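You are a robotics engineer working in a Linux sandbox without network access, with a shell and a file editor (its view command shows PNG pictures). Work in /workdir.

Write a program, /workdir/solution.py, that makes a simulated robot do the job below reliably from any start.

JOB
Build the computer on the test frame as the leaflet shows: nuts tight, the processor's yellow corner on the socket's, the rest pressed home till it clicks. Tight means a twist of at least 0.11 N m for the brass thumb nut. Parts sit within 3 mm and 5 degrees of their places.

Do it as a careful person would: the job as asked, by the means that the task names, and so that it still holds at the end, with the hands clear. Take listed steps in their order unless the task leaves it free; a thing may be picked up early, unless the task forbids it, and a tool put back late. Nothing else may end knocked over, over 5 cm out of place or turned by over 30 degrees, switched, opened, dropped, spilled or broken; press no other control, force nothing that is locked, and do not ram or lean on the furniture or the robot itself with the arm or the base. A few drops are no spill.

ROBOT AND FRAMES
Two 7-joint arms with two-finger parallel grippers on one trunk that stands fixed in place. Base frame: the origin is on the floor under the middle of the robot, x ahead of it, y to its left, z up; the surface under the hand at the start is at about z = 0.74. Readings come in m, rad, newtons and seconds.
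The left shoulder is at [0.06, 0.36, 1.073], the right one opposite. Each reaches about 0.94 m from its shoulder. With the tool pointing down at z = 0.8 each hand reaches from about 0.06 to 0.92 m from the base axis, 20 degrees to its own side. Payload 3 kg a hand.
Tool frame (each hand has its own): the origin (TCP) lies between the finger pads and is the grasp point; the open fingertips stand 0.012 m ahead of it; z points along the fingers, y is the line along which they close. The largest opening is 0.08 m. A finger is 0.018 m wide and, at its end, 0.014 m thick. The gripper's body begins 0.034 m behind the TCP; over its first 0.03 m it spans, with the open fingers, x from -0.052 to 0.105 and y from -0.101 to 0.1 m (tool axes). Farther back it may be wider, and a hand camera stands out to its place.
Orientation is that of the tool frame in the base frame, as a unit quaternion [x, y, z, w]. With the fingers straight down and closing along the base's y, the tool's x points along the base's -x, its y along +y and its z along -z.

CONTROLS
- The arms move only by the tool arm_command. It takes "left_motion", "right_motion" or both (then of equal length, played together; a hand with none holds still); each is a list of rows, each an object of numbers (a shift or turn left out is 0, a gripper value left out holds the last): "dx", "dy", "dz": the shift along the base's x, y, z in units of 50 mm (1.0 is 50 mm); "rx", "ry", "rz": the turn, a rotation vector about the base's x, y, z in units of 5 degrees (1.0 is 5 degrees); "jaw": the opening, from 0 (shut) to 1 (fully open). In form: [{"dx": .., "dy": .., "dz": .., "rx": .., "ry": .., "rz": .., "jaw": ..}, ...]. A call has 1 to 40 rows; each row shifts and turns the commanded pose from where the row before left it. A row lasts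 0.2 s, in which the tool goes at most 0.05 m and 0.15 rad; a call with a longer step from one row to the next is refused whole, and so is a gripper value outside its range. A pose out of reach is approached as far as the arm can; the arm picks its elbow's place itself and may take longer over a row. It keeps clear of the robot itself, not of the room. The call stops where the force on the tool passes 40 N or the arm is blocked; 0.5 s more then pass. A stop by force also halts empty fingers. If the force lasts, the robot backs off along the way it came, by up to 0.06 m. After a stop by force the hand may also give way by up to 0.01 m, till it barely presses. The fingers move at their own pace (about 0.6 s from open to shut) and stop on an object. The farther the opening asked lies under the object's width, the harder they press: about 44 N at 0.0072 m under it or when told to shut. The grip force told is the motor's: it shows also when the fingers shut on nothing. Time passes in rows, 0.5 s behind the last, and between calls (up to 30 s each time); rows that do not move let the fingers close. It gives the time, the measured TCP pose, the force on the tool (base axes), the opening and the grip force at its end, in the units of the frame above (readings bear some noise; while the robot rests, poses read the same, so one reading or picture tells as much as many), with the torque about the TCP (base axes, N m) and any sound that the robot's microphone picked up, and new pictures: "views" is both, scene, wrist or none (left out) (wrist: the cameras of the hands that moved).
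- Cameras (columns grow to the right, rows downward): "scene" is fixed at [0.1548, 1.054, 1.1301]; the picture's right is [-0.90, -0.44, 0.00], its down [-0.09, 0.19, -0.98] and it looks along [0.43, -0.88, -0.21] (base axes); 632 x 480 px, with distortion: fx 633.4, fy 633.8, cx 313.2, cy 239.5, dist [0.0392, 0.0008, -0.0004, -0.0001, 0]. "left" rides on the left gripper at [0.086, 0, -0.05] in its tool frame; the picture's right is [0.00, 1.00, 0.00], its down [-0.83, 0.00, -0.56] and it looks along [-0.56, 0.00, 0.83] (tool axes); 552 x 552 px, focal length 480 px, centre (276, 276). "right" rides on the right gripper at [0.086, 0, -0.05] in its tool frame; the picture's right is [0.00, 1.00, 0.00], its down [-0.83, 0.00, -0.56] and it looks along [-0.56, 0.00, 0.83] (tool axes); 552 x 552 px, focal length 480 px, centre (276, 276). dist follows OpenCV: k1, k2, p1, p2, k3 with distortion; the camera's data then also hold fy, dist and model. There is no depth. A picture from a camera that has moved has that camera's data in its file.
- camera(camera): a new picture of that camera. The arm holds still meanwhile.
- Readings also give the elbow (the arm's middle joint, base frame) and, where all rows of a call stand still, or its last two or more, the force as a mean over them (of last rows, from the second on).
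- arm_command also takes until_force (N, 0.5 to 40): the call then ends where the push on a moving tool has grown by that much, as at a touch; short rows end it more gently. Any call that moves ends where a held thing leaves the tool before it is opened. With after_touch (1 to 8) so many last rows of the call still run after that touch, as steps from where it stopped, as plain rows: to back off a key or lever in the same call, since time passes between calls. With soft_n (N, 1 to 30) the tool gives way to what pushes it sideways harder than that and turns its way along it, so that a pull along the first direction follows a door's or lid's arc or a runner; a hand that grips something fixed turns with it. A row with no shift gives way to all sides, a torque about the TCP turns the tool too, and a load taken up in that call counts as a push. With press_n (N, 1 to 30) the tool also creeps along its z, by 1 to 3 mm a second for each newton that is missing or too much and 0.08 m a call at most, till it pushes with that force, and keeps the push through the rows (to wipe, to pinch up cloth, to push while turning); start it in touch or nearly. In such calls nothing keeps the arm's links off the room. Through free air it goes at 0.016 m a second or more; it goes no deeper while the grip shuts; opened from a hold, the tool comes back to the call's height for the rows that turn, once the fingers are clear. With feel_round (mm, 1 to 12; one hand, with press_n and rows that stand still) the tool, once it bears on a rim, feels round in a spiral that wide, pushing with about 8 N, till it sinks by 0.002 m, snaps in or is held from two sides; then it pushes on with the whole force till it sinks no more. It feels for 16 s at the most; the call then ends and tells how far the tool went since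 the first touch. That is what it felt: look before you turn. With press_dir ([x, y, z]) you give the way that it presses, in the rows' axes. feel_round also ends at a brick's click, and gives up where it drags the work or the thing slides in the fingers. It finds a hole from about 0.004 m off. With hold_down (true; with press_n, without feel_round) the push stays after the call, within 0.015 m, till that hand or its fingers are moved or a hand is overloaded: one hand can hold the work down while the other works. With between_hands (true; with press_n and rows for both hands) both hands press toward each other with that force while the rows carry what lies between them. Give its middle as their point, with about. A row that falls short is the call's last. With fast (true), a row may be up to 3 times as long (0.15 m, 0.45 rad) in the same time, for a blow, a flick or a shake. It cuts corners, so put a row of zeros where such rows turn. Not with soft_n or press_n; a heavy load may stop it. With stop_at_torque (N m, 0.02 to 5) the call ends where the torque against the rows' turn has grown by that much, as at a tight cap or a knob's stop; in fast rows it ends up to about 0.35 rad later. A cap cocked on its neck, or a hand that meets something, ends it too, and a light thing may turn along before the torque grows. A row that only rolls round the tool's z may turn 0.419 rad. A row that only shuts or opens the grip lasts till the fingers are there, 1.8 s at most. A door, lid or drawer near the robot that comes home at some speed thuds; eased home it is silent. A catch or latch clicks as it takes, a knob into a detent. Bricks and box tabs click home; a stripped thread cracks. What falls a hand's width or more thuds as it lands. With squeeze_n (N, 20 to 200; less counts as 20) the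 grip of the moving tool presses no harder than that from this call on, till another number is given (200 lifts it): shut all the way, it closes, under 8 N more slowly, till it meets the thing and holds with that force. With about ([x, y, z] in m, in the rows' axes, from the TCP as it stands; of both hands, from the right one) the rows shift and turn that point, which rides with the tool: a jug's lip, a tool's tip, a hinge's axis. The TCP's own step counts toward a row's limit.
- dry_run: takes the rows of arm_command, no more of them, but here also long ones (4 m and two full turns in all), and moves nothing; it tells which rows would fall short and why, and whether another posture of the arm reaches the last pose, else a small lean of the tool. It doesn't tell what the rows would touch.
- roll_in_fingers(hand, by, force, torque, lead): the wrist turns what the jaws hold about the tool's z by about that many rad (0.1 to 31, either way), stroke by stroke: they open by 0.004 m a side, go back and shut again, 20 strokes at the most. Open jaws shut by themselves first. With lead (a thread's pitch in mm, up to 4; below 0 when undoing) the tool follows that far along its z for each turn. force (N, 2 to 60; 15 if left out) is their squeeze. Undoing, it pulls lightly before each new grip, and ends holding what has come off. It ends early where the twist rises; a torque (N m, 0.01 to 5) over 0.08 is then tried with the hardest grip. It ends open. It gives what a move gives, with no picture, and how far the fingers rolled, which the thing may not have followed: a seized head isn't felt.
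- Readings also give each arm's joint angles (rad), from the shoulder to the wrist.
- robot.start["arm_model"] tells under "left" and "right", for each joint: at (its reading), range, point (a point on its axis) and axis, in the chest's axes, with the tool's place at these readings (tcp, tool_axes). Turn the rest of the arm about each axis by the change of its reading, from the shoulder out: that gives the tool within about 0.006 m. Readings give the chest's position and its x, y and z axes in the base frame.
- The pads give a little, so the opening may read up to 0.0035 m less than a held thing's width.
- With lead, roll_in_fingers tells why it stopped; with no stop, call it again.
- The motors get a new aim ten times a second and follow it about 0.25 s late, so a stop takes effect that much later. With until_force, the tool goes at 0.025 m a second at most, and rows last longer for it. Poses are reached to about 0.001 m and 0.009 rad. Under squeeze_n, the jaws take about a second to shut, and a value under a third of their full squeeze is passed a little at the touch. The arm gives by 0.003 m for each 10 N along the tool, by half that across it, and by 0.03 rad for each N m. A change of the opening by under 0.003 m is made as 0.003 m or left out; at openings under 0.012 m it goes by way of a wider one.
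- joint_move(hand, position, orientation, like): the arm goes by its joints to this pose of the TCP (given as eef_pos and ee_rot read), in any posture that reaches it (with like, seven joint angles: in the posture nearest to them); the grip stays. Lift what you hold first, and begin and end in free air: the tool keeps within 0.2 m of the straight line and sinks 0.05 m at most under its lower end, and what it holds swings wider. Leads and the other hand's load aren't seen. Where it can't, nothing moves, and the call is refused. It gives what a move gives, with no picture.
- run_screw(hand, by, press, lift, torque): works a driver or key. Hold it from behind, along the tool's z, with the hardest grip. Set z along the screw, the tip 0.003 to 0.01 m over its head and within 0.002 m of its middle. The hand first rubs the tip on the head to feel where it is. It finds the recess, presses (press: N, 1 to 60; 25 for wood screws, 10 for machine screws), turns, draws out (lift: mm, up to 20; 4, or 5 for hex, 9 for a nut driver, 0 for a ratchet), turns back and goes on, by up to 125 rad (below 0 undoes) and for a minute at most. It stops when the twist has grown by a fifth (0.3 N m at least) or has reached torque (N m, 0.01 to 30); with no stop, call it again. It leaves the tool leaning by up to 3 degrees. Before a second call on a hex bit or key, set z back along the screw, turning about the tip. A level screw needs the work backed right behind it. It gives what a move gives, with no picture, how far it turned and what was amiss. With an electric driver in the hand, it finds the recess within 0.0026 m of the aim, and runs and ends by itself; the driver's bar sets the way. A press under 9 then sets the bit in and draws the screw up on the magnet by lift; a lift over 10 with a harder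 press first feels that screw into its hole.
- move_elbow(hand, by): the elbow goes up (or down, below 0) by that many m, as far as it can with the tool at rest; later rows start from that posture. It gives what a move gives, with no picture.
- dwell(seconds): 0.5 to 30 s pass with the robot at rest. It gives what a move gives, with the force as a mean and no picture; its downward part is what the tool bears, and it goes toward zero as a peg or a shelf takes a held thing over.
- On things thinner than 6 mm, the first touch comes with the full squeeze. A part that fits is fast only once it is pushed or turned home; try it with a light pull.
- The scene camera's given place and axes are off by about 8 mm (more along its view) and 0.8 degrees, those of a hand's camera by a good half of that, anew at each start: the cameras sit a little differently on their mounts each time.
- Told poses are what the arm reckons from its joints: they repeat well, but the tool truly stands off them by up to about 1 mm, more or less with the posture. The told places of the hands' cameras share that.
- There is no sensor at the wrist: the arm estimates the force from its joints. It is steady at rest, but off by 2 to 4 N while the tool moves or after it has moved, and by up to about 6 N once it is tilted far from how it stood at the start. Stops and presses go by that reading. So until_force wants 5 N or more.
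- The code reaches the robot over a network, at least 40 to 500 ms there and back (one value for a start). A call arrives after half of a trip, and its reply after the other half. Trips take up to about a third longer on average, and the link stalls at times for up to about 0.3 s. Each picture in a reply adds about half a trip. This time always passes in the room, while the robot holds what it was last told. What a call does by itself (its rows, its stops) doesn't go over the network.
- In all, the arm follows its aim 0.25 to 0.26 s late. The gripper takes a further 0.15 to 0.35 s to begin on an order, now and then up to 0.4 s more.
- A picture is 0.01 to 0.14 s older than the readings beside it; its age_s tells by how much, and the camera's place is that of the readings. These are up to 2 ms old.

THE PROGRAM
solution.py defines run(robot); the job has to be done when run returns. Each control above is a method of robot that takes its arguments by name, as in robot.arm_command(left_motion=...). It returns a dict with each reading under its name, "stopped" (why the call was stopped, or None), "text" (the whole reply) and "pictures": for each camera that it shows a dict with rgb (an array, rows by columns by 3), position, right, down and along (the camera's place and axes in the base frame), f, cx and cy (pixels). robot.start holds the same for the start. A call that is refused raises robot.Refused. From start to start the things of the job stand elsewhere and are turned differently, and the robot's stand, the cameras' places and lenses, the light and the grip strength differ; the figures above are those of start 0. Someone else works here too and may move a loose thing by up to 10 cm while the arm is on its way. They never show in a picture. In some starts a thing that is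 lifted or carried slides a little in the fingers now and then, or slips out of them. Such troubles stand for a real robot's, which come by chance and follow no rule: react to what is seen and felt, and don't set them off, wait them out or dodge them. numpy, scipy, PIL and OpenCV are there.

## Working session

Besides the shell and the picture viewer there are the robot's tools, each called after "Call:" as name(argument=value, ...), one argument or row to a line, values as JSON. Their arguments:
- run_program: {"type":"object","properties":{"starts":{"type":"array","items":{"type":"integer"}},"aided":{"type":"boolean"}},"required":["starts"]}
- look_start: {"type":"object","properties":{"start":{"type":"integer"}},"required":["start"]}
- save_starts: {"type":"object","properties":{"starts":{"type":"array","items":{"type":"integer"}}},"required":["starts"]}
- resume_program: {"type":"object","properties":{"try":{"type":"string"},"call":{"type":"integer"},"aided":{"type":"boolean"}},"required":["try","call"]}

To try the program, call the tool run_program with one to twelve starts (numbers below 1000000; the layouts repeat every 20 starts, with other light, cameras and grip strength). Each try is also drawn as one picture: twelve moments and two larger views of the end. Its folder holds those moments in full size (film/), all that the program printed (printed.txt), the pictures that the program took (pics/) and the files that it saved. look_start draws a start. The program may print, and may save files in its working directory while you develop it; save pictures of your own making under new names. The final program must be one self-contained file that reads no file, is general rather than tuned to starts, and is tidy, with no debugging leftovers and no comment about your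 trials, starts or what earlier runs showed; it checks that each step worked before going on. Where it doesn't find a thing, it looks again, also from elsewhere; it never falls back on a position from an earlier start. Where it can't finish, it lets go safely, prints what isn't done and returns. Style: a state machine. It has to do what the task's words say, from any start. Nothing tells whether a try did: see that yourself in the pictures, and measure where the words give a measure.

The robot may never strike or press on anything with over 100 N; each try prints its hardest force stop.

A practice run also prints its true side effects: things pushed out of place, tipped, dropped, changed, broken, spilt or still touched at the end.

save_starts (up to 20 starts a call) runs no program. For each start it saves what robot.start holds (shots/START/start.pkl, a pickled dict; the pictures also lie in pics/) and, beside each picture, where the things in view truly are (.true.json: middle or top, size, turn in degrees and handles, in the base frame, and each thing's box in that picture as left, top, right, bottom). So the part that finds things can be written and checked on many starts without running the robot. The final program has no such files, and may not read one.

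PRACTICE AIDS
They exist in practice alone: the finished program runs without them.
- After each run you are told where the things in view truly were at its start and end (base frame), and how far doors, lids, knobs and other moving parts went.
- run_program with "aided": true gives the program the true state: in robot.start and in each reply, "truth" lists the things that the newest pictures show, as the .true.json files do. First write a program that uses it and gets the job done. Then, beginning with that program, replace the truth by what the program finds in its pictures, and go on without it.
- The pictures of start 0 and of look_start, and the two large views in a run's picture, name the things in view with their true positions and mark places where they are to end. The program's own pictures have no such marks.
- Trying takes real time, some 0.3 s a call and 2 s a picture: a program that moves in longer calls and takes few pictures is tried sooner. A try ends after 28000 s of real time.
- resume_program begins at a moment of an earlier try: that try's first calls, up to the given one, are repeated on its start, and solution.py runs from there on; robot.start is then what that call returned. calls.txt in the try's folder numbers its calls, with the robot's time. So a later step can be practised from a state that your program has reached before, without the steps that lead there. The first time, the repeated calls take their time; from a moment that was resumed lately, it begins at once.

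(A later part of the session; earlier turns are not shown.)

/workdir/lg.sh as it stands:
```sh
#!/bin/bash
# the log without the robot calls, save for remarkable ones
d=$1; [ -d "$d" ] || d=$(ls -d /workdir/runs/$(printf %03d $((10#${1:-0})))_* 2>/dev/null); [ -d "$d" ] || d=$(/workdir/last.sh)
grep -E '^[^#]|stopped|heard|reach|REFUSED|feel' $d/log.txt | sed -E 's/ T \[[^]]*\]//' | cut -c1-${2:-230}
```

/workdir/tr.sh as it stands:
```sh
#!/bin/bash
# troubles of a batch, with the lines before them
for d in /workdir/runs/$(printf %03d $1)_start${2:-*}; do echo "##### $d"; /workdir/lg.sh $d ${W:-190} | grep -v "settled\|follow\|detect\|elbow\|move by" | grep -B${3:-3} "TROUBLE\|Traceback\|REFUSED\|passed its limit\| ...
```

```bash
cd /workdir; ./tr.sh 34 '*' 2; for s in 40 47 52 53; do grep -h "^== \(screw\|insp.*nut\|find:proc\|find:thumb\)\|arc" runs/034_start$s/log.txt | awk '{if($1=="arc") printf "%s %s; ", $2,$3; else printf "%s %s; ", substr($2,1,4), $(NF-2)}'; echo; done
```

```text
##### /workdir/runs/034_start40
    examine thumb nut 2v 0.61/0.55 @ 750.80 272.02 744.43 / -103.50 -0.00 0.05 d 0.00 -0.00 0.00 / -0.01 -0.02 -0.01 0.0s
    grip 0.57 0.20 -0.23 / 0.07 -0.09 0.00 323
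== set_aside:thumb nut try 0 real 653 call 226
    examine memory module 2v 0.35/0.18 @ 700.67 -36.95 768.03 / -91.08 0.00 0.38 d -0.04 0.08 -0.02 / 0.02 -0.02 0.02 0.1s
    examine memory module 2v 0.36/0.19 @ 700.67 -36.91 768.03 / -91.08 0.02 0.39 d 0.00 0.04 0.00 / 0.02 -0.01 0.00 0.1s
!! TROUBLE inspect the memory module is not where it was
== choose:graphics card try 0 real 2069 call 825
== finish: try 0 real 2069 call 825
END real 2071
##### /workdir/runs/034_start47
    examine power module 2v 0.38/0.26 @ 439.54 -83.27 769.50 / -109.62 -1.57 -0.69 d 0.52 0.59 -0.72 / 0.22 0.05 -0.37 0.1s
    inspect base 2v 0.54/0.53 @ 466.24 -12.29 764.90 / -109.48 0.02 -0.01 d -0.06 0.03 -0.31 / 0.02 0.00 0.06 0.1s
!! TROUBLE inspect the power module sits too high
== choose:graphics card try 0 real 2796 call 935
== finish: try 0 real 2796 call 935
END real 2799
##### /workdir/runs/034_start52
#102 t=212 l arm_ motion=3 ress_n=8 ss_dir=[0, 0, -1] _round=2 | 364.7 51.4 795.1 ypr -31.2 -0.5 0.0 F [0.1, 0.8, 1.7] w 13.8/34 the left tool went since the first touch: [-0.0001, 0.0001, -
    on seat thumb nut 0.33 0.25 9.59 / -0.15 -0.47 0.46 0.53
!! TROUBLE insert the thumb nut does not go in
    examine thumb nut 2v 0.64/0.63 @ 550.46 -59.71 765.81 / -76.32 0.02 -0.02 d -0.01 0.00 0.01 / 0.01 0.00 -0.02 0.0s
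    inspect base 2v 0.34/0.15 @ 457.24 -3.33 764.23 / -76.27 0.07 0.03 d 0.34 -0.20 -0.11 / 0.07 -0.01 0.01 0.5s
!! TROUBLE inspect the test frame is not where it was
    examine thumb nut 2v 0.60/0.54 @ 550.56 -59.79 765.45 / -69.87 0.00 -0.02 d 0.04 0.04 -0.05 / 0.00 0.01 -0.03 0.0s
    inspect base 2v 0.47/0.43 @ 454.51 -2.82 764.62 / -76.29 0.10 -0.09 d 1.71 1.91 0.29 / 0.08 0.11 -0.44 0.2s
!! TROUBLE inspect the thumb nut sits askew
    examine processor 2v 0.54/0.53 @ 348.28 -331.36 752.57 / -87.28 -0.01 -0.33 d 0.01 -0.00 0.04 / -0.01 0.14 -0.07 0.1s
#485 t=1596 r arm_ motion=2 | 347.9 -330.6 808.4 ypr 92.8 0.1 0.4 F [1.0, 0.3, -0.5] w 49.0/0 right hand out of reach, approached as far as the arm can: row 1 (row 1: joint 4 at its end (1 i
!! TROUBLE pick the right hand was stopped on its way
== find:processor try 1 real 1672 call 485
#486 t=1598 r arm_ motion=6 | 348.3 -330.8 810.5 ypr 92.8 0.2 0.4 F [0.5, -0.3, -1.6] w 49.0/0 right hand out of reach, approached as far as the arm can: row 1 (row 1: joint 4 at its end (1 
!! TROUBLE find the right hand was stopped on its way
== choose:graphics card try 0 real 2227 call 873
== finish: try 0 real 2227 call 873
END real 2229
##### /workdir/runs/034_start53
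    on seat heat sink 0.00 0.13 1.31 / -0.01 -0.05 -0.04 0.54
== push:heat sink try 0 real 2188 call 658
#668 t=2179 r arm_ motion=2 views=none | 414.4 -155.1 816.2 ypr 86.8 0.0 0.0 F [-0.9, -0.1, 1.9] w 0.0/0 heard: snap stopped in row 2 (right hand): the force on the tool passed its limit at 
    examine memory module 2v 0.49/0.45 @ 340.07 -400.42 744.33 / -90.66 0.03 -0.09 d -0.07 -0.05 0.10 / 0.02 0.05 0.02 0.1s
#739 t=2298 r arm_ motion=2 | 339.3 -401.0 816.5 ypr -0.8 0.3 0.1 F [0.5, 0.6, -0.2] w 17.9/0 right hand out of reach, approached as far as the arm can: row 1 (row 1: the arm would meet the 
!! TROUBLE pick the right hand was stopped on its way
    examine memory module 2v 0.54/0.48 @ 339.73 -400.27 744.25 / -90.67 0.19 -0.15 d -0.03 0.01 0.04 / 0.08 0.03 0.01 0.1s
#751 t=2325 r arm_ motion=2 | 339.8 -400.8 813.5 ypr -0.6 0.3 0.1 F [0.4, 0.5, 2.1] w 17.1/0 right hand out of reach, approached as far as the arm can: row 1 (row 1: the arm would meet the r
!! TROUBLE pick the right hand was stopped on its way
    examine memory module 2v 0.49/0.42 @ 339.77 -401.15 744.46 / -90.67 0.12 -0.31 d -0.18 0.02 0.16 / 0.00 0.08 -0.03 0.1s
    grip -0.24 -0.18 -0.56 / -0.18 -0.03 0.20 334
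== set_aside:power module try 2 real 2315 call 764
    examine memory module 2v 0.62/0.60 @ 340.44 -400.37 745.02 / -90.57 0.01 -0.41 d -0.06 0.00 -0.08 / 0.04 0.01 0.01 0.1s
    grip -0.04 -0.14 -0.13 / -0.01 -0.07 -0.13 385
== set_aside:power module try 3 real 2344 call 783
    examine memory module 2v 0.63/0.58 @ 340.17 -400.42 744.67 / -90.70 -0.07 -0.20 d -0.02 0.01 -0.15 / 0.04 -0.11 0.01 0.1s
    grip -0.22 -0.16 0.02 / -0.01 -0.21 -0.14 276
== set_aside:power module try 4 real 2374 call 802
    examine memory module 2v 0.63/0.62 @ 339.73 -400.15 744.31 / -90.59 -0.01 -0.03 d 0.06 0.05 -0.14 / 0.13 -0.15 0.02 0.1s
    grip 0.64 -0.19 0.01 / -0.10 -0.37 -0.07 385
== set_aside:power module try 5 real 2403 call 819
!! TROUBLE set_aside there is no place to lay the memory module down
== recover:power module try 6 real 2403 call 819
== set_aside:power module try 6 real 2403 call 819
!! TROUBLE set_aside there is no place to lay the memory module down
== finish:power module try 7 real 2403 call 819
#820 t=2478 r arm_ motion=3 _force=6 | 366.6 -400.8 775.1 ypr 179.3 0.3 0.1 F [-1.4, 0.0, 0.0] w 5.3/29 stopped in row 1 (right hand): the force on the tool changed by as much as was asked; 
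END real 2409
find 156; insp 205; scre 210; (np.float64(37.35440432689404), np.float64(3.839724354387525)); insp 372; find 377; insp 417; scre 422; (np.float64(42.79697544656162), np.float64(3.839724354387525)); insp 631; find 637; find 663; find 704; insp 755; scre 762; (np.float64(136.4444626964932), np.float64(1.9198621771937625)); insp 1075; find 1082; insp 1145; scre 1153; (np.float64(-63.757463179516876), np.float64(2.356194490192345)); insp 1467; find 1478; 
find 163; insp 216; scre 222; (np.float64(27.58097677437644), np.float64(3.839724354387525)); insp 742; find 748; insp 790; scre 796; (np.float64(47.24329151650879), np.float64(1.6580627893946132)); insp 1161; find 1169; insp 1235; scre 1244; (np.float64(-60.9028003720008), np.float64(1.9198621771937625)); insp 1579; find 1587; insp 1630; scre 1636; (np.float64(-83.71327542208425), np.float64(2.356194490192345)); insp 2080; find 2086; find 2125; 
find 149; insp 213; scre 218; (np.float64(19.730748709600306), np.float64(3.839724354387525)); insp 451; find 456; insp 499; scre 505; (np.float64(34.1865182292633), np.float64(3.839724354387525)); insp 716; find 722; insp 772; scre 779; (np.float64(-30.578494263601527), np.float64(1.9198621771937625)); insp 1197; insp 1214; insp 1238; find 1248; insp 1298; scre 1306; (np.float64(-53.32604071408875), np.float64(2.356194490192345)); insp 1612; find 1619; find 1653; find 1672; find 1672; 
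find 152; insp 197; scre 202; (np.float64(4.74447547954864), np.float64(3.839724354387525)); insp 543; find 549; find 591; insp 659; scre 665; (np.float64(187.45695586572327), np.float64(3.839724354387525)); insp 1005; find 1011; insp 1067; scre 1072; (np.float64(134.80310754227773), np.float64(1.9198621771937625)); insp 1702; find 1707; insp 1763; scre 1768; (np.float64(109.16095154307997), np.float64(2.2689280275926285)); insp 2009; find 2015; 
```

View /workdir/runs/034_start40/film.png

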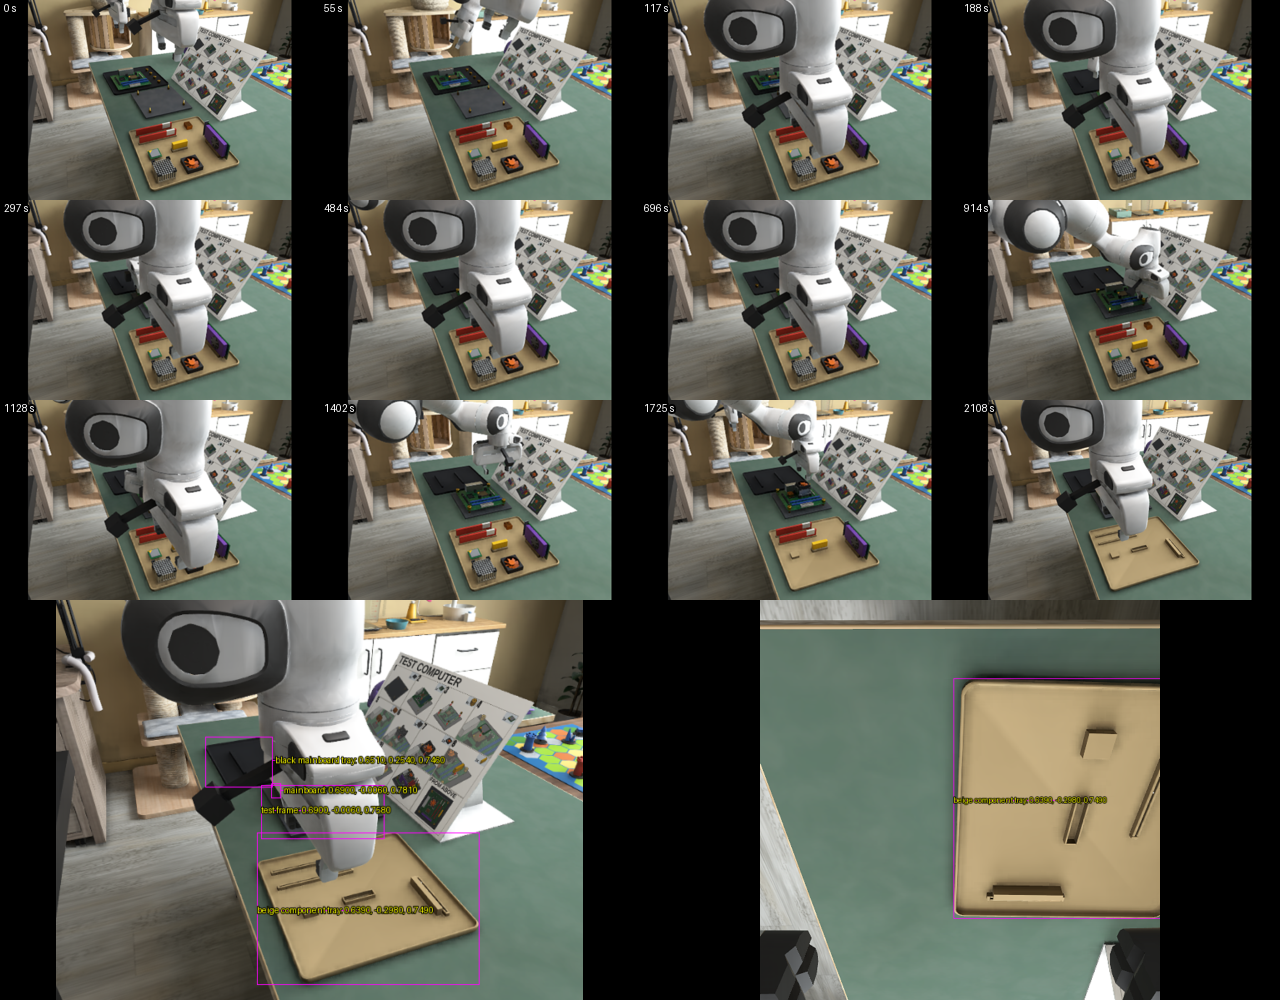

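```bash
cd /workdir && wc -l src/*.py && ls && cat stub_full.py && cat live.py
```

```text
  225 src/10_geometry.py
  153 src/20_shapes.py
  100 src/25_parts.py
  305 src/30_vision.py
  105 src/35_detect.py
  157 src/40_motion.py
  223 src/50_bench.py
  483 src/60_job.py
 1751 total
__pycache__
ba0.py
data.py
dev.py
devlib.py
e.py
e1.py
e2.py
ed.py
ex.py
fb.py
fc.py
fc2.py
fd.py
fg.py
fitcard.py
fitdims.py
fp.py
fp2.py
fp3.py
ft.py
g.txt
held.pkl
ik.py
last.sh
lg.sh
live.py
m.png
m.txt
mkheld.py
old
ortho.py
pics
runs
shots
solution.py
src
src_029
src_030
start0
stub_full.py
stub_nonut.py
t.py
t1.py
t2.py
t3.py
t4.py
t5.py
td.py
tex.py
theld.py
tmp
tools.py
tr.sh
truth.py
v.png
import sys; sys.path.insert(0,'/workdir')
import live
run=live.harness(aided=False)
"""Development harness: the program of src/ with logging, and optionally the practice aid as its finder."""
import dev, traceback, time
from dev import *
G=dev.__dict__
NAMES={'test frame':'test frame','mainboard':'mainboard','thumb nut':'brass thumb nut','processor':'processor','chipset cooler':'copper chipset cooler','heat sink':'processor heat sink','fan':'processor fan','power module':'yellow power module','memory module':'red memory module','graphics card':'purple graphics card','mainboard tray':'black mainboard tray','component tray':'beige component tray','leaflet':'computer leaflet'}
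R=[None]; J=[None]
def log(*a): R[0].log(*a)
def truth_poses(kind,truth):
    out=[]
    for t in truth or []:
        if t['name']!=NAMES[kind.name]: continue
        c=np.array(t['centre']); lo,hi=kind.shape.solids[:,0].min(0),kind.shape.solids[:,1].max(0); mid=(lo+hi)/2
        if kind is LEAFLET:
            Rm=turn('z',t['yaw']); out.append([pose(np.r_[c[:2],.74]+Rm@[0,-.0965,0]+Rm@turn('x',63.2)@[0,.1485,0],Rm@turn('x',63.2))]); continue
        if t['tilt']<30: Rs=[turn('z',t['yaw'])]
        else: Rs=[turn('z',t['yaw']+k)@ON_SIDE for k in(0,90,180,270)]
        Ts=[pose(c-Rm@mid,Rm) for Rm in Rs]
        if kind in FURNITURE:
            for T in Ts: T[2,3]=.74
        out.append(Ts)
    return out
def aided_detect(kind,view,table,others):
    found=[]
    for Ts in truth_poses(kind,R[0].truth):
        fits=[Thing(kind,T) for T in Ts]
        if any(getattr(o,'kind',0) is kind and np.linalg.norm(o.middle-fits[0].middle)<.015 for o in others): continue
        if len(fits)>1 or kind not in FURNITURE:
            for f in fits: follow(f,view,others)
        found.append(max(fits,key=lambda f:f.score)); found[-1].score=.9
    return found
def nm(b): return getattr(getattr(b,'kind',None),'name','') or next((k.name for k in PARTS+FURNITURE if k.shape is b.shape),'base')
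def harness(aided=False,before=None,verbose=1):
    if aided: G['detect']=aided_detect
    det=G['detect']
    def detect(kind,view,*a,**k):
        t=time.time(); f=det(kind,view,*a,**k); log('    detect',kind.name,[(fmt(b.pose),round(float(b.score),2)) for b in sorted(f,key=lambda b:-b.score)[:5]],f'{time.time()-t:.1f}s'); return f
    G['detect']=detect
    srch=G['search']
    def search(body,views,*a,**k):
        p=body.pose; t=time.time(); s=srch(body,views,*a,**k); who=sys._getframe(1).f_code.co_name
        if who=='locate_base': who=sys._getframe(2).f_code.co_name
        if who not in('follow','calibrate','detect','slid') or s<.3 and sys._getframe(2).f_code.co_name=='take_stock': log(f'    {who} {nm(body)} {len(views)}v {s:.2f}{f"/{body.weakest:.2f}" if len(views)>1 else ""} @ {fmt(body.pose)} d {fd(difference(body.pose,p))} {time.time()-t:.1f}s')
        return s
    G['search']=search
    cal=G['calibrate']
    def calibrate(body,views,*a,**k):
        ok=cal(body,views,*a,**k); log('    calibrated',ok,len(views),round(body.support,2),fmt(body.pose),'mount',fd(difference(views[0].mount.error,np.eye(4)))); return ok
    G['calibrate']=calibrate
    def wrapm(cls,name,pre=None,post=None):
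        fn=getattr(cls,name)
        def w(self,*a,**k):
            if pre: pre(self,*a,**k)
            try: out=fn(self,*a,**k)
            except Trouble as e:
                if name.upper() in State.__members__: log('!! TROUBLE',name,e)
                raise
            if post: post(self,out,*a,**k)
            return out
        setattr(cls,name,w)
    def pre(name):
        def f(j):
            R[0].tag=f"{name}:{j.todo[0][0].name if j.todo else ''}"; log('==',R[0].tag,f'try {j.attempts} real {time.time()-T0:.0f} call {R[0].n}')
            if name in('find','pick','insert','screw','push','hand_over','survey','inspect'): checkpoint(j,name)
        return f
    def rel(j,out=None,*a):
        if j.part is not None: log('    on seat',j.part.kind.name,fmt(inverse(j.seat)@j.part.pose),round(float(j.part.support),2))
    for st in State:
        if st is not State.END: wrapm(Job,st.name.lower(),pre(st.name.lower()),rel if st is State.INSPECT else None)
    def opt(o): return f'{o.cost:.2f} {o.arm.side} hold {fmt(o.hold.pose@pose(rotation=DOWN))} open {o.opening*1e3:.1f} yaw {tool_yaw(o.place@o.hold.pose):.0f}' if o.cost<np.inf else 'none'
    wrapm(Bench,'plan',post=lambda b,out,*a:log('    plan',' | '.join(map(opt,out))))
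    wrapm(Arm,'press',post=lambda a,out,*x,**k:rel(J[0]))
    wrapm(Arm,'settle',post=lambda a,out,goal,*x:log('    settled',fd(difference(goal,a.pose))))
    wrapm(Job,'grasp',post=lambda j,out,o:log('    grip',fd(difference(o.arm.grip@o.hold.pose,np.eye(4))),len(o.arm.likeness.points)))
    wrapm(Job,'watch_load',post=lambda j,out,a:log('    held',fd(difference(a.grip@a.hold.pose,np.eye(4))),round(float(out.load.support),2)))
    wrapm(Job,'free_arc',post=lambda j,out,*a:log('    arc',out))
    T0=time.time()
    def checkpoint(j,name):
        import io
        kinds={id(k):('K',i) for i,k in enumerate(PARTS+FURNITURE)}
        class P(pickle.Pickler):
            def persistent_id(s,o): return ('R',0) if o is R[0] else kinds.get(id(o))
        f=open(f'ck{R[0].n+R[0].base:04d}.pkl','wb'); pics=[a.picture for a in j.bench.arms]
        for a in j.bench.arms: a.picture=None
        bv=j.base_views
        if name!='insert': j.base_views=[]
        P(f).dump((j,name)); f.close(); j.base_views=bv
        for a,p in zip(j.bench.arms,pics): a.picture=p
    globals()["checkpoint_fn"]=checkpoint
    def run(robot,resume=None):
        r=R[0]=Rec(robot); log('BEGIN',time.strftime('%X')); r.strict=False; r.base=0; r.truth=robot.start.get('truth')
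        try:
            if resume:
                class U(pickle.Unpickler):
                    def persistent_load(s,p): return r if p[0]=='R' else (PARTS+FURNITURE)[p[1]]
                path=glob.glob(f'/workdir/runs/{resume[0]:03d}_*/ck{resume[1]:04d}.pkl')[0]; r.base=resume[1]
                j,name=U(open(path,'rb')).load(); J[0]=j
                if before: name=before(j) or name
                first=[State[name.upper()]]; survey=Job.survey
                Job.survey=lambda s:first.pop() if first else survey(s)
            else:
                j=J[0]=Job(r)
                if before: before(j)
            j.run()
        except SystemError as e: log('ABORT',e)
        except Exception: log(traceback.format_exc())
        finally: r.save(); log('END',f'real {time.time()-T0:.0f}')
    return run
```

```bash
cd /workdir && cat src/60_job.py
```

```text
# ---------------------------------------------------------------- the job

ATTEMPTS = 6
SURVEY_SPOTS = [(0.48, 0.25), (0.48, -0.05), (0.48, -0.38), (0.72, 0.0), (0.7, 0.3), (0.7, -0.35), (0.4, 0.55), (0.4, -0.62)]
CALIBRATION_VIEWS = [(0.0, 0, 30, 0.28), (0.06, 0, 0, 0.25), (-0.06, 0, 0, 0.25), (0.0, 60, 10, 0.22),
                     (0.0, 0, 0, 0.17), (0.0, -55, 10, 0.22), (0.0, -110, 15, 0.25)]
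RUN_TORQUE, SNUG_TORQUE = 0.14, 0.2
PUSH_LIMIT = 34.0


class Job:
    """The state machine: each state is a method that returns the next state."""

    def __init__(self, robot):
        self.robot, self.bench = robot, Bench(robot)
        self.todo = [(kind, seat) for kind in PARTS for seat in kind.seats]
        self.base = self.part = self.arm = self.plan = self.on_base = self.origin = self.last_seen = None
        self.attempts, self.fast, self.base_views = 0, False, []
        self.trouble = self.failed = None

    def run(self):
        state = State.SURVEY
        while state is not State.END:
            try:
                state = getattr(self, state.name.lower())()
            except (Trouble, self.robot.Refused) as trouble:
                self.trouble, self.failed = trouble, state
                self.attempts += 1
                state = State.END if state is State.FINISH else State.RECOVER if self.attempts <= ATTEMPTS + 2 else State.FINISH
        self.report()

    @property
    def seat(self):
        return self.base.pose @ self.todo[0][1]

    # ------------------------------------------------------------ looking

    def wanted(self, kind):
        """How many loose things of that kind there are."""
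        return sum(kind is other for other, _ in self.todo) or int(kind in FURNITURE)

    def take_stock(self, view, arm, kinds):
        """Follows the known things in a picture, and seeks those that are gone and the doubtful ones of these kinds."""
        bench, kinds = self.bench, list(kinds)
        for thing in bench.things:
            others = bench.around(arm, thing)
            if view.sees(thing.points, others).mean() > 0.7 and not follow(thing, view, others):
                kinds.append(thing.kind)
        for kind in dict.fromkeys(kinds):
            others = bench.around(arm, *[thing for thing in bench.things if thing.score < SURE])
            if self.base and kind is self.base.kind:
                for found in likeliest(detect(kind, view, bench.table, others), lambda kind: 1):
                    self.base.pose, self.base.score = found.pose, found.score
            elif kind in TRAYS or len(bench.sure(kind)) < self.wanted(kind):
                certain = [thing for thing in bench.things if thing is self.base or thing.kind in FURNITURE and kind in PARTS]
                bench.things = likeliest(bench.things + detect(kind, view, bench.table, others), self.wanted, certain)

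    def overlook(self, target, distance, kinds, lean=34.0, arm=None):
        """Takes stock of a spot with the hand that is nearer to it."""
        bench = self.bench
        for arm in [arm] if arm else sorted(bench.arms, key=lambda arm: np.linalg.norm(arm.shoulder - target)):
            tool = bench.vantage(arm, target, distance, lean=lean)
            if tool is not None:
                bench.travel(arm, tool, FULL_OPENING)
                return self.take_stock(arm.look(), arm, kinds)

    def find_base(self):
        """Looks for the frame, with all that is on it, till it shows again."""
        for spot in [self.base.pose[:2, 3], *SURVEY_SPOTS]:
            if not self.base.score:
                self.overlook(np.r_[spot, self.bench.table], 0.42, [self.base.kind])
        if not self.base.score:
            raise Trouble("the test frame is not to be found")

    def calibrate(self, arm):
        """Learns how the hand's camera sits from pictures of the mainboard."""
        bench = self.bench
        board = self.base if self.base.kind is not FRAME else bench.all(BOARD)[0]
        views = []
        for aside, yaw, lean, distance in CALIBRATION_VIEWS:
            tool = bench.vantage(arm, board.pose[:3, 3] + [0, aside, 0], distance, yaw * arm.sign, lean)
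            if tool is not None:
                bench.travel(arm, tool, FULL_OPENING)
                views.append(arm.look())
        if not calibrate(board, views):
            board.score = 0.0
            raise Trouble("the mainboard is not where it was")
        arm.calibrated = True
        for leaflet in bench.all(LEAFLET) * (not bench.other(arm).calibrated):
            self.overlook(leaflet.middle, 0.5, [], lean=0, arm=arm)

    def measure_base(self, arm, tool):
        """Measures the frame or board from two sides, with the hand turned as at the tool pose."""
        bench, yaw, self.base_views = self.bench, tool_yaw(tool), []
        bare = self.base.kind is FRAME
        middle = self.base.pose[:3, 3] if bare else (self.base.pose[:3, 3] + self.seat[:3, 3]) / 2
        for aside in (-0.05, 0.05):
            place = bench.vantage(arm, middle + turn("z", yaw)[:, 1] * aside, 0.27 if bare else 0.22, yaw, lean=12)
            if place is not None:
                bench.travel(arm, place, FULL_OPENING)
                self.base_views.append(arm.look())
        self.locate_base(arm, self.base_views, level(14, 3))

    def examine(self, arm, thing, tool, opening):
        """Measures a thing from above and a little aside, then from where the hand comes down to the tool pose."""
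        bench = self.bench
        over = arm.viewpoint(thing.middle, 0.11 + 1.2 * thing.radius, tool[:3, :3], max(20 - 450 * thing.radius, 0))
        bench.make_way(arm, tool[:3, 3])
        others = bench.around(arm, thing)

        def merit(place):
            seen = Sight(place, arm.mount, opening).sees(thing.points, [thing, *others]).mean()
            return arm.reaches(place), seen + 5 * min(bench.room(arm, place, opening), 2 * TRAVEL_GAP)

        bench.travel(arm, max((shifted(over, aside * tool[:3, 1]) for aside in (-0.045, 0.045)), key=merit), opening)
        views = [arm.look()]
        ray = thing.middle - views[0].eye[:3, 3]
        search(thing, views, level(7, 6) + sliding(ray, 4), spread(30, 30, 3, 0.2, 0.2, 30), others)
        if thing.support < RECOGNISED / 2:
            raise Trouble(f"the {thing.kind.name} is not where it was")
        bench.travel(arm, shifted(tool, way_out(tool) * 0.045), opening)
        views.append(arm.look())
        search(thing, views, sliding(ray, 12), UNTILTED, others)
        search(thing, views, level(5, 0.5), UNTILTED, others)
        tilted = Body(thing.shape, thing.pose)
        adjust([tilted], views, [FREE], others, reaches=(6, 5, 4, 3, 2, 1.5, 1.5))
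        if tilted.support > thing.support + 0.05:
            thing.pose, thing.support, thing.weakest = tilted.pose, tilted.support, tilted.weakest
        if thing.weakest < 0.7 * RECOGNISED:
            raise Trouble(f"the {thing.kind.name} is not where it was")
        return views

    def watch_load(self, arm):
        """Takes a picture, and notes it if the held part has slid in the fingers."""
        view, part = arm.look(), arm.load
        if not arm.holds(arm.hold.width):
            raise Trouble(f"the {part.kind.name} has slipped out")
        view.load = slid(Body(arm.likeness, part.pose), view)
        if view.load.support < RECOGNISED / 3:
            raise Trouble(f"the {part.kind.name} lies askew in the fingers")
        part.pose, arm.grip = view.load.pose, inverse(view.tool) @ view.load.pose
        return view

    def locate_base(self, arm, views, ranges):
        base, others = Body(self.base.shape, self.base.pose), self.bench.around(arm, self.base)
        if not views or search(base, views, ranges, STANDING, others) < RECOGNISED or base.weakest < RECOGNISED / 2:
            self.base.score = 0.0
            raise Trouble("the test frame is not where it was")
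        self.base.pose = levelled(base.pose)

    # ------------------------------------------------------------ handling

    def grasp(self, option):
        """Closes the fingers on the part and works out how it sits in them."""
        arm, hold, part = option.arm, option.hold, self.part
        self.examine(arm, part, part.pose @ hold.pose, option.opening)
        tool = part.pose @ hold.pose
        arm.move(shifted(tool, way_out(tool) * 0.035))
        arm.settle(shifted(tool, way_out(tool) * 0.035))
        if arm.play(arm.path(arm.aim, [tool], 0.005), until_force=7):
            arm.settle(tool)
        elif np.linalg.norm(difference(tool, arm.pose)[:3]) > 2 * MM:
            raise Trouble(f"the fingers met something on their way to the {part.kind.name}")
        arm.set_jaws(0)
        view = arm.look()
        if not arm.holds(hold.width):
            raise Trouble(f"the fingers did not get the {part.kind.name}")
        felt = difference(inverse(view.tool) @ part.pose @ hold.pose, np.eye(4)) * [1, 0, 1, 0, 1, 0]
        seen = Body(part.shape, view.tool @ nudged(np.eye(4), felt) @ inverse(hold.pose))
        adjust([seen], [view], [CLAMPED], axes=view.tool[:3, :3])
        felt += difference(inverse(view.tool) @ seen.pose @ hold.pose, np.eye(4)) * [0, 1, 0, 1, 0, 1]
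        arm.load, arm.hold, arm.grip = part, hold, nudged(np.eye(4), felt) @ inverse(hold.pose)
        part.pose = view.tool @ arm.grip
        arm.likeness, self.arm = view.likeness(part), arm

    def release(self, arm, opening, way=None):
        """Opens the fingers and draws them off."""
        arm.load = None
        arm.set_jaws(opening)
        way = way_out(arm.pose) if way is None else way
        arm.move(shifted(arm.aim, way * 0.035), step=0.01)

    def free_arc(self, arm, place, opening):
        """The highest yaw and the width (rad) of the widest arc through which the hand can roll."""
        yaws = arm.azimuth(place) - 45 * arm.sign + np.arange(-WRIST_TRAVEL + 7, WRIST_TRAVEL, 5)
        bodies = self.bench.fixed(self.part)
        runs, run = [], 0
        for yaw in yaws:
            tool = pose(place[:3, 3], facing(yaw))
            room = [gaps(hand_shape(opening).solids, tool, b).min() - 7 * MM * (b in self.bench.all(LEAFLET)) for b in bodies]
            run = run + 1 if min(room) > 0.5 * MM else 0
            runs.append((min(run - 1, 44) * 5, -abs(arm.wrist(tool) - 110), yaw))
        width, _, yaw = max(runs)
        if width < 20:
            raise Trouble("there is no room to turn the nut")
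        return yaw, np.radians(width)

    def onward(self):
        """What is to be done next with the part in the hand."""
        if self.arm is self.plan.seating.arm:
            return State.INSERT
        return State.HAND_OVER if self.plan.meeting.arm else State.SET_ASIDE

    # ------------------------------------------------------------ states

    def survey(self):
        """Finds the frame and the trays from high up, then the leaflet behind them and the parts in the trays."""
        bench = self.bench
        for spot in SURVEY_SPOTS:
            if not all(bench.sure(kind) for kind in (FRAME, *TRAYS)):
                self.overlook(np.r_[spot, bench.table], 0.5, (FRAME, *TRAYS), lean=20)
        if not bench.all(FRAME):
            raise Trouble("the test frame is not to be found")
        self.base = bench.all(FRAME)[0]
        for aside in (0, 0.15, -0.15):
            if not bench.sure(LEAFLET):
                self.overlook(self.base.pose[:3, 3] + [0.27, aside, 0.13], 0.5, [LEAFLET], lean=0)
        for tray, kinds in ((PARTS_TRAY, PARTS[2:]), (BOARD_TRAY, PARTS[:2])):
            for thing in bench.all(tray):
                thing.score = 0.0
                self.overlook(thing.pose[:3, 3], 0.4, [tray, *kinds])
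        bench.ground = TABLE
        return State.CHOOSE

    def choose(self):
        """Ticks off the step that is done and takes up the next."""
        bench = self.bench
        if self.part:
            kind, seat = self.todo.pop(0)
            bench.forget(self.part)
            if kind is BOARD:
                shape, self.base.pose = joined(BOARD.shape, FRAME.shape, inverse(seat)), levelled(self.part.pose)
            else:
                shape = joined(self.base.shape, kind.shape, seat)
            self.base.shape, self.base.kind = shape, replace(BOARD, name="computer", shape=shape, support=0, seats=())
        self.part, self.last_seen, self.failed, self.attempts, bench.whim = None, None, None, 0, 0.0
        return State.FIND if self.todo else State.FINISH

    def find(self):
        """Looks for the step's part: where it was, round there, then all over the table."""
        bench, kind, self.part = self.bench, self.todo[0][0], None
        self.find_base()
        spots = [thing.middle for thing in sorted(bench.all(kind), key=lambda thing: apart(thing.pose, self.seat))]
        if self.last_seen is not None:
            spots = [self.last_seen + [*shift, 0] for shift in ((0, 0), (0, 0.12), (0, -0.12))] + spots
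        spots += [thing.pose[:3, 3] for thing in bench.all(BOARD_TRAY) + bench.all(PARTS_TRAY) + [self.base]]
        for spot in spots + SURVEY_SPOTS:
            target = pose([*spot[:2], bench.table])
            self.overlook(target[:3, 3], 0.32, [kind])
            found = [thing for thing in bench.sure(kind) if apart(thing.pose, target) < 0.17]
            if found:
                self.part = min(found, key=lambda thing: apart(thing.pose, target))
                break
        else:
            self.part = max((thing for thing in bench.all(kind) if thing.score), key=lambda thing: thing.score, default=None)
        if self.part is None:
            raise Trouble(f"the {kind.name} is not to be found")
        self.last_seen, self.fast = self.part.middle, False
        return State.PICK

    def pick(self):
        bench, part = self.bench, self.part
        if part.kind is NUT and self.arm and apart(part.pose, self.seat) < 3 * MM:
            part.pose = raised(self.seat, 4 * MM)
            return State.SCREW
        self.plan = bench.plan(part, self.seat)
        blocker = None if self.plan.seating.arm else bench.blocker(part, self.seat, self.plan)
        if blocker:
            self.part, self.plan = blocker, Plan(bench.picks(blocker)[0])
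        pick, _, seating = self.plan
        if not pick.arm:
            raise Trouble(f"no hand can get at the {part.kind.name}")
        for arm in filter(None, (pick.arm, seating.arm)):
            if not arm.calibrated:
                self.calibrate(arm)
                return State.FIND
        if seating.arm:
            self.on_base = inverse(self.base.pose) @ seating.place
            self.measure_base(seating.arm, seating.place @ seating.hold.pose)
        bench.make_way(pick.arm, self.seat[:3, 3])
        self.grasp(pick)
        self.origin = self.part.pose
        pick.arm.move(raised(pick.arm.aim, 0.02), step=0.005)
        return self.onward()

    def hand_over(self):
        """Shows a part that lay on its side upright to the other hand, which takes it from above."""
        bench, giver = self.bench, self.arm
        goal = self.plan.meeting.place @ inverse(giver.grip)
        bench.travel(giver, pose(goal[:3, 3], facing(tool_yaw(goal))))
        bench.travel(giver, goal)
        self.watch_load(giver)
        self.grasp(self.plan.meeting)
        self.release(giver, giver.hold.width + 10 * MM, -giver.pose[:3, 2])
        giver.move(shifted(giver.aim, -0.2 * giver.pose[:3, 2]))
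        bench.park(giver, self.seat[:3, 3])
        self.origin = None
        return State.INSERT

    def set_aside(self):
        """Lays the held part down: where it came from, or else where both hands can get at it."""
        bench, arm, part = self.bench, self.arm, self.part
        helpless = part.kind not in (BOARD, MEMORY, CARD) and not self.plan.seating.arm
        if helpless or self.origin is None:
            option = bench.free_place(arm, part, self.seat if part.kind is self.todo[0][0] else None)
        else:
            option = bench.option(arm, arm.hold, self.origin, part)
        if option.cost == np.inf:
            raise Trouble(f"there is no place to lay the {part.kind.name} down")
        goal = raised(option.place @ inverse(arm.grip), 0.015)
        bench.travel(arm, goal)
        arm.move(goal, step=0.005, until_force=7)
        arm.settle(goal)
        arm.press(5)
        self.release(arm, option.opening)
        if part.kind is self.todo[0][0]:
            self.last_seen = part.middle
        self.attempts += 1
        return State.FIND if self.attempts <= ATTEMPTS else State.FINISH

    def insert(self):
        """Lowers the held part into its socket, feeling for it if need be, and lets go."""
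        bench, arm, part = self.bench, self.arm, self.part
        kind = part.kind

        def goal(height):
            return raised(self.base.pose @ self.on_base @ inverse(arm.grip), height * MM)

        def height():
            return (part.pose[2, 3] - self.seat[2, 3]) / MM

        bench.travel(arm, goal(kind.rim + 45))
        self.watch_load(arm)
        arm.move(goal(kind.rim + 14), step=0.005, until_force=7)
        near = self.watch_load(arm)
        if kind is not BOARD:
            self.locate_base(arm, self.base_views + [near], level(1, 0.2))
        hover, force = (kind.rim + 8, 16) if kind in SLOTTED else (kind.rim + 5, 8)
        arm.move(goal(hover))
        arm.settle(goal(hover), apply(arm.grip, part.shape.points[::5]), 0.35 * MM)
        arm.clicked = False
        arm.press(5)
        if kind in SLOTTED and height() < kind.rim + 2:
            arm.press(force)
        if height() > max(kind.rim - 3, 3.2) and not arm.clicked:
            arm.press(force, rows=3, feel_round=min(2 + self.attempts, 4))
        if height() > max(kind.rim - 1.5, 3.2) and not arm.clicked:
            raise Trouble(f"the {kind.name} does not go in")
        self.fast, self.last_seen = arm.clicked, self.seat[:3, 3]
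        self.release(arm, self.plan.seating.opening)
        return State.INSPECT

    def inspect(self):
        """Checks by eye that the part is in its socket, and at the end that it is right down."""
        bench, arm, part = self.bench, self.arm, self.part
        kind = part.kind
        swings = (0,) if self.failed is not State.INSPECT else (90, -90, 45, -45)
        tools = [pose(part.middle + UP * 0.015, facing(tool_yaw(arm.pose) + swing)) for swing in swings]
        views = self.examine(arm, part, max(tools, key=lambda tool: min(bench.room(arm, raised(tool, 0.045)), TRAVEL_GAP) * arm.reaches(tool)), FULL_OPENING)
        if kind is not BOARD:
            self.locate_base(arm, views, level(3, 1))
        error = inverse(self.seat) @ part.pose
        askew = 0 if kind is NUT else abs(wrap(heading(error[:3, 0]), 360 / kind.turns))
        home = self.fast or kind.fixing is State.CHOOSE
        leeway = 2 if kind.fixing is State.PUSH else 1
        if np.linalg.norm(error[:2, 3]) > 2.5 * MM * leeway or askew > 4 or tilt(error) > (2.5 * leeway if home else 6):
            raise Trouble(f"the {kind.name} sits askew")
        if error[2, 3] > (1.4 * leeway if home else kind.rim + 1.5) * MM:
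            raise Trouble(f"the {kind.name} sits too high")
        return State.CHOOSE if home else kind.fixing

    def screw(self):
        """Runs the nut down stroke by stroke till the torque rises, then snugs it."""
        arm, opening, rolled = self.arm, 25 * MM, 0.0
        centre, lowest = self.part.pose[:3, 3] + UP * NUT_HOLD, self.seat[2, 3] + NUT_HOLD
        yaw, arc = self.free_arc(arm, raised(self.seat, NUT_HOLD), opening)
        self.bench.travel(arm, pose(centre + UP * 0.03, facing(yaw)), opening)
        arm.settle(pose(centre + UP * 0.03, facing(yaw)))
        arm.move(pose(centre, facing(yaw)), step=0.005, until_force=7)

        def stroke(angle, torque):
            """The hand gives way as it rolls, which tells where the nut's axis is."""
            arm.roll_to(pose(centre, facing(yaw)))
            before = arm.pose
            angle, tight = arm.roll(min(angle, arc), torque)
            swing = (arm.pose @ inverse(before))[:2]
            if np.trace(swing[:, :2]) < 0:
                axis = np.linalg.solve(np.eye(2) - swing[:, :2], arm.pose[:2, 3] - swing[:, :2] @ before[:2, 3])
                centre[:2] += 0.6 * (axis - centre[:2])
            centre[2] = max(centre[2] - angle / (2 * np.pi) * THREAD_LEAD * MM, lowest)
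            return angle, tight

        while not self.fast and rolled < 70:
            angle, tight = stroke(arc, RUN_TORQUE)
            rolled += max(angle, 0.5)
            if tight:
                stroke(1.2, SNUG_TORQUE)
                self.fast = stroke(0.6, RUN_TORQUE)[1]
        self.release(arm, opening)
        if not self.fast:
            raise Trouble("the thumb nut does not get tight")
        self.part.pose = self.seat
        return State.INSPECT

    def push(self):
        """Bears down on the part with shut fingertips, a little more each time, till it clicks."""
        bench, arm, part = self.bench, self.arm, self.part
        tips = raised(part.pose @ offset(*part.kind.top), 12 * MM)[:3, 3]
        lowest = self.seat[2, 3] + (part.kind.top[2] + 12 - 3) * MM
        tools = [pose(tips, facing(heading(self.base.pose[:3, 0]) + yaw)) for yaw in (0, 90, 180, 270)]

        def awkward(tool):
            room = [gaps(hand_shape(0).solids, raised(tool, -2 * MM), body, UP * 0.04) for body in bench.fixed(part)]
            return crowding(np.concatenate(room)) + abs(arm.wrist(tool) - arm.wrist(arm.pose)) / 900

        tool = min(filter(arm.reaches, tools), key=awkward)
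        bench.travel(arm, raised(tool, 0.025), 0.0)
        arm.set_jaws(0)
        arm.move(raised(tool, 3 * MM), step=0.01)
        arm.settle(raised(tool, 3 * MM))
        for _ in range(30):
            going = arm.play([raised(arm.aim, -1.5 * MM)] * 2, views="none")
            if not going or arm.clicked or arm.force[2] > PUSH_LIMIT or arm.pose[2, 3] < lowest:
                break
        part.pose = raised(part.pose, min(arm.pose[2, 3] - tips[2], 0))
        self.fast = arm.clicked
        arm.move(raised(arm.pose, 0.03))
        if not self.fast:
            raise Trouble(f"the {part.kind.name} does not click")
        return State.INSPECT

    def recover(self):
        """Gets the hands free, sees where things stand and decides where to take the step up again."""
        bench = self.bench
        bench.whim = 0.2 * self.attempts
        for arm in bench.arms:
            if arm.load and not arm.holds(arm.hold.width):
                self.last_seen = arm.load.middle
                bench.forget(arm.load)
                arm.load = None
            if bench.room(arm, arm.pose) < TRAVEL_GAP and tilt(arm.pose) > 130:
                if not arm.load:
                    arm.set_jaws(arm.opening + 8 * MM)
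                arm.move(raised(arm.aim, 0.04), step=0.01)
        holder = next((arm for arm in bench.arms if arm.load), None)
        if self.attempts > ATTEMPTS:
            return State.SET_ASIDE if holder and self.failed is not State.SET_ASIDE else State.FINISH
        if self.base is None:
            return State.SURVEY
        if holder:
            if self.attempts % 3 == 0 or not self.base.score:
                return State.SET_ASIDE
            return self.onward()
        if self.failed in (State.INSERT, State.INSPECT):
            self.overlook(self.base.pose[:3, 3], 0.38, [] if self.fast else [self.todo[0][0]])
        self.find_base()
        if self.fast:
            self.part.pose = self.seat
            return State.INSPECT if self.attempts < 3 else State.CHOOSE
        again = self.failed is State.SCREW or self.failed in (State.PUSH, State.INSPECT) and self.attempts % 2
        return State.INSPECT if again else State.FIND

    def finish(self):
        """Lowers and lets go of anything still held, and takes both hands clear."""
        for arm in self.bench.arms:
            if arm.load:
                arm.play(arm.path(arm.aim, [raised(arm.aim, self.bench.table - arm.aim[2, 3])]), until_force=6)
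                self.release(arm, arm.hold.width + 8 * MM)
        for arm in self.bench.arms * (self.base is not None):
            self.bench.park(arm, self.base.pose[:3, 3])
        return State.END

    def report(self):
        if self.todo:
            print(f"Not done: {', '.join(kind.name for kind, _ in self.todo)}. Last trouble: {self.trouble}.")
        else:
            print("The computer is built.")


def run(robot):
    Job(robot).run()
```

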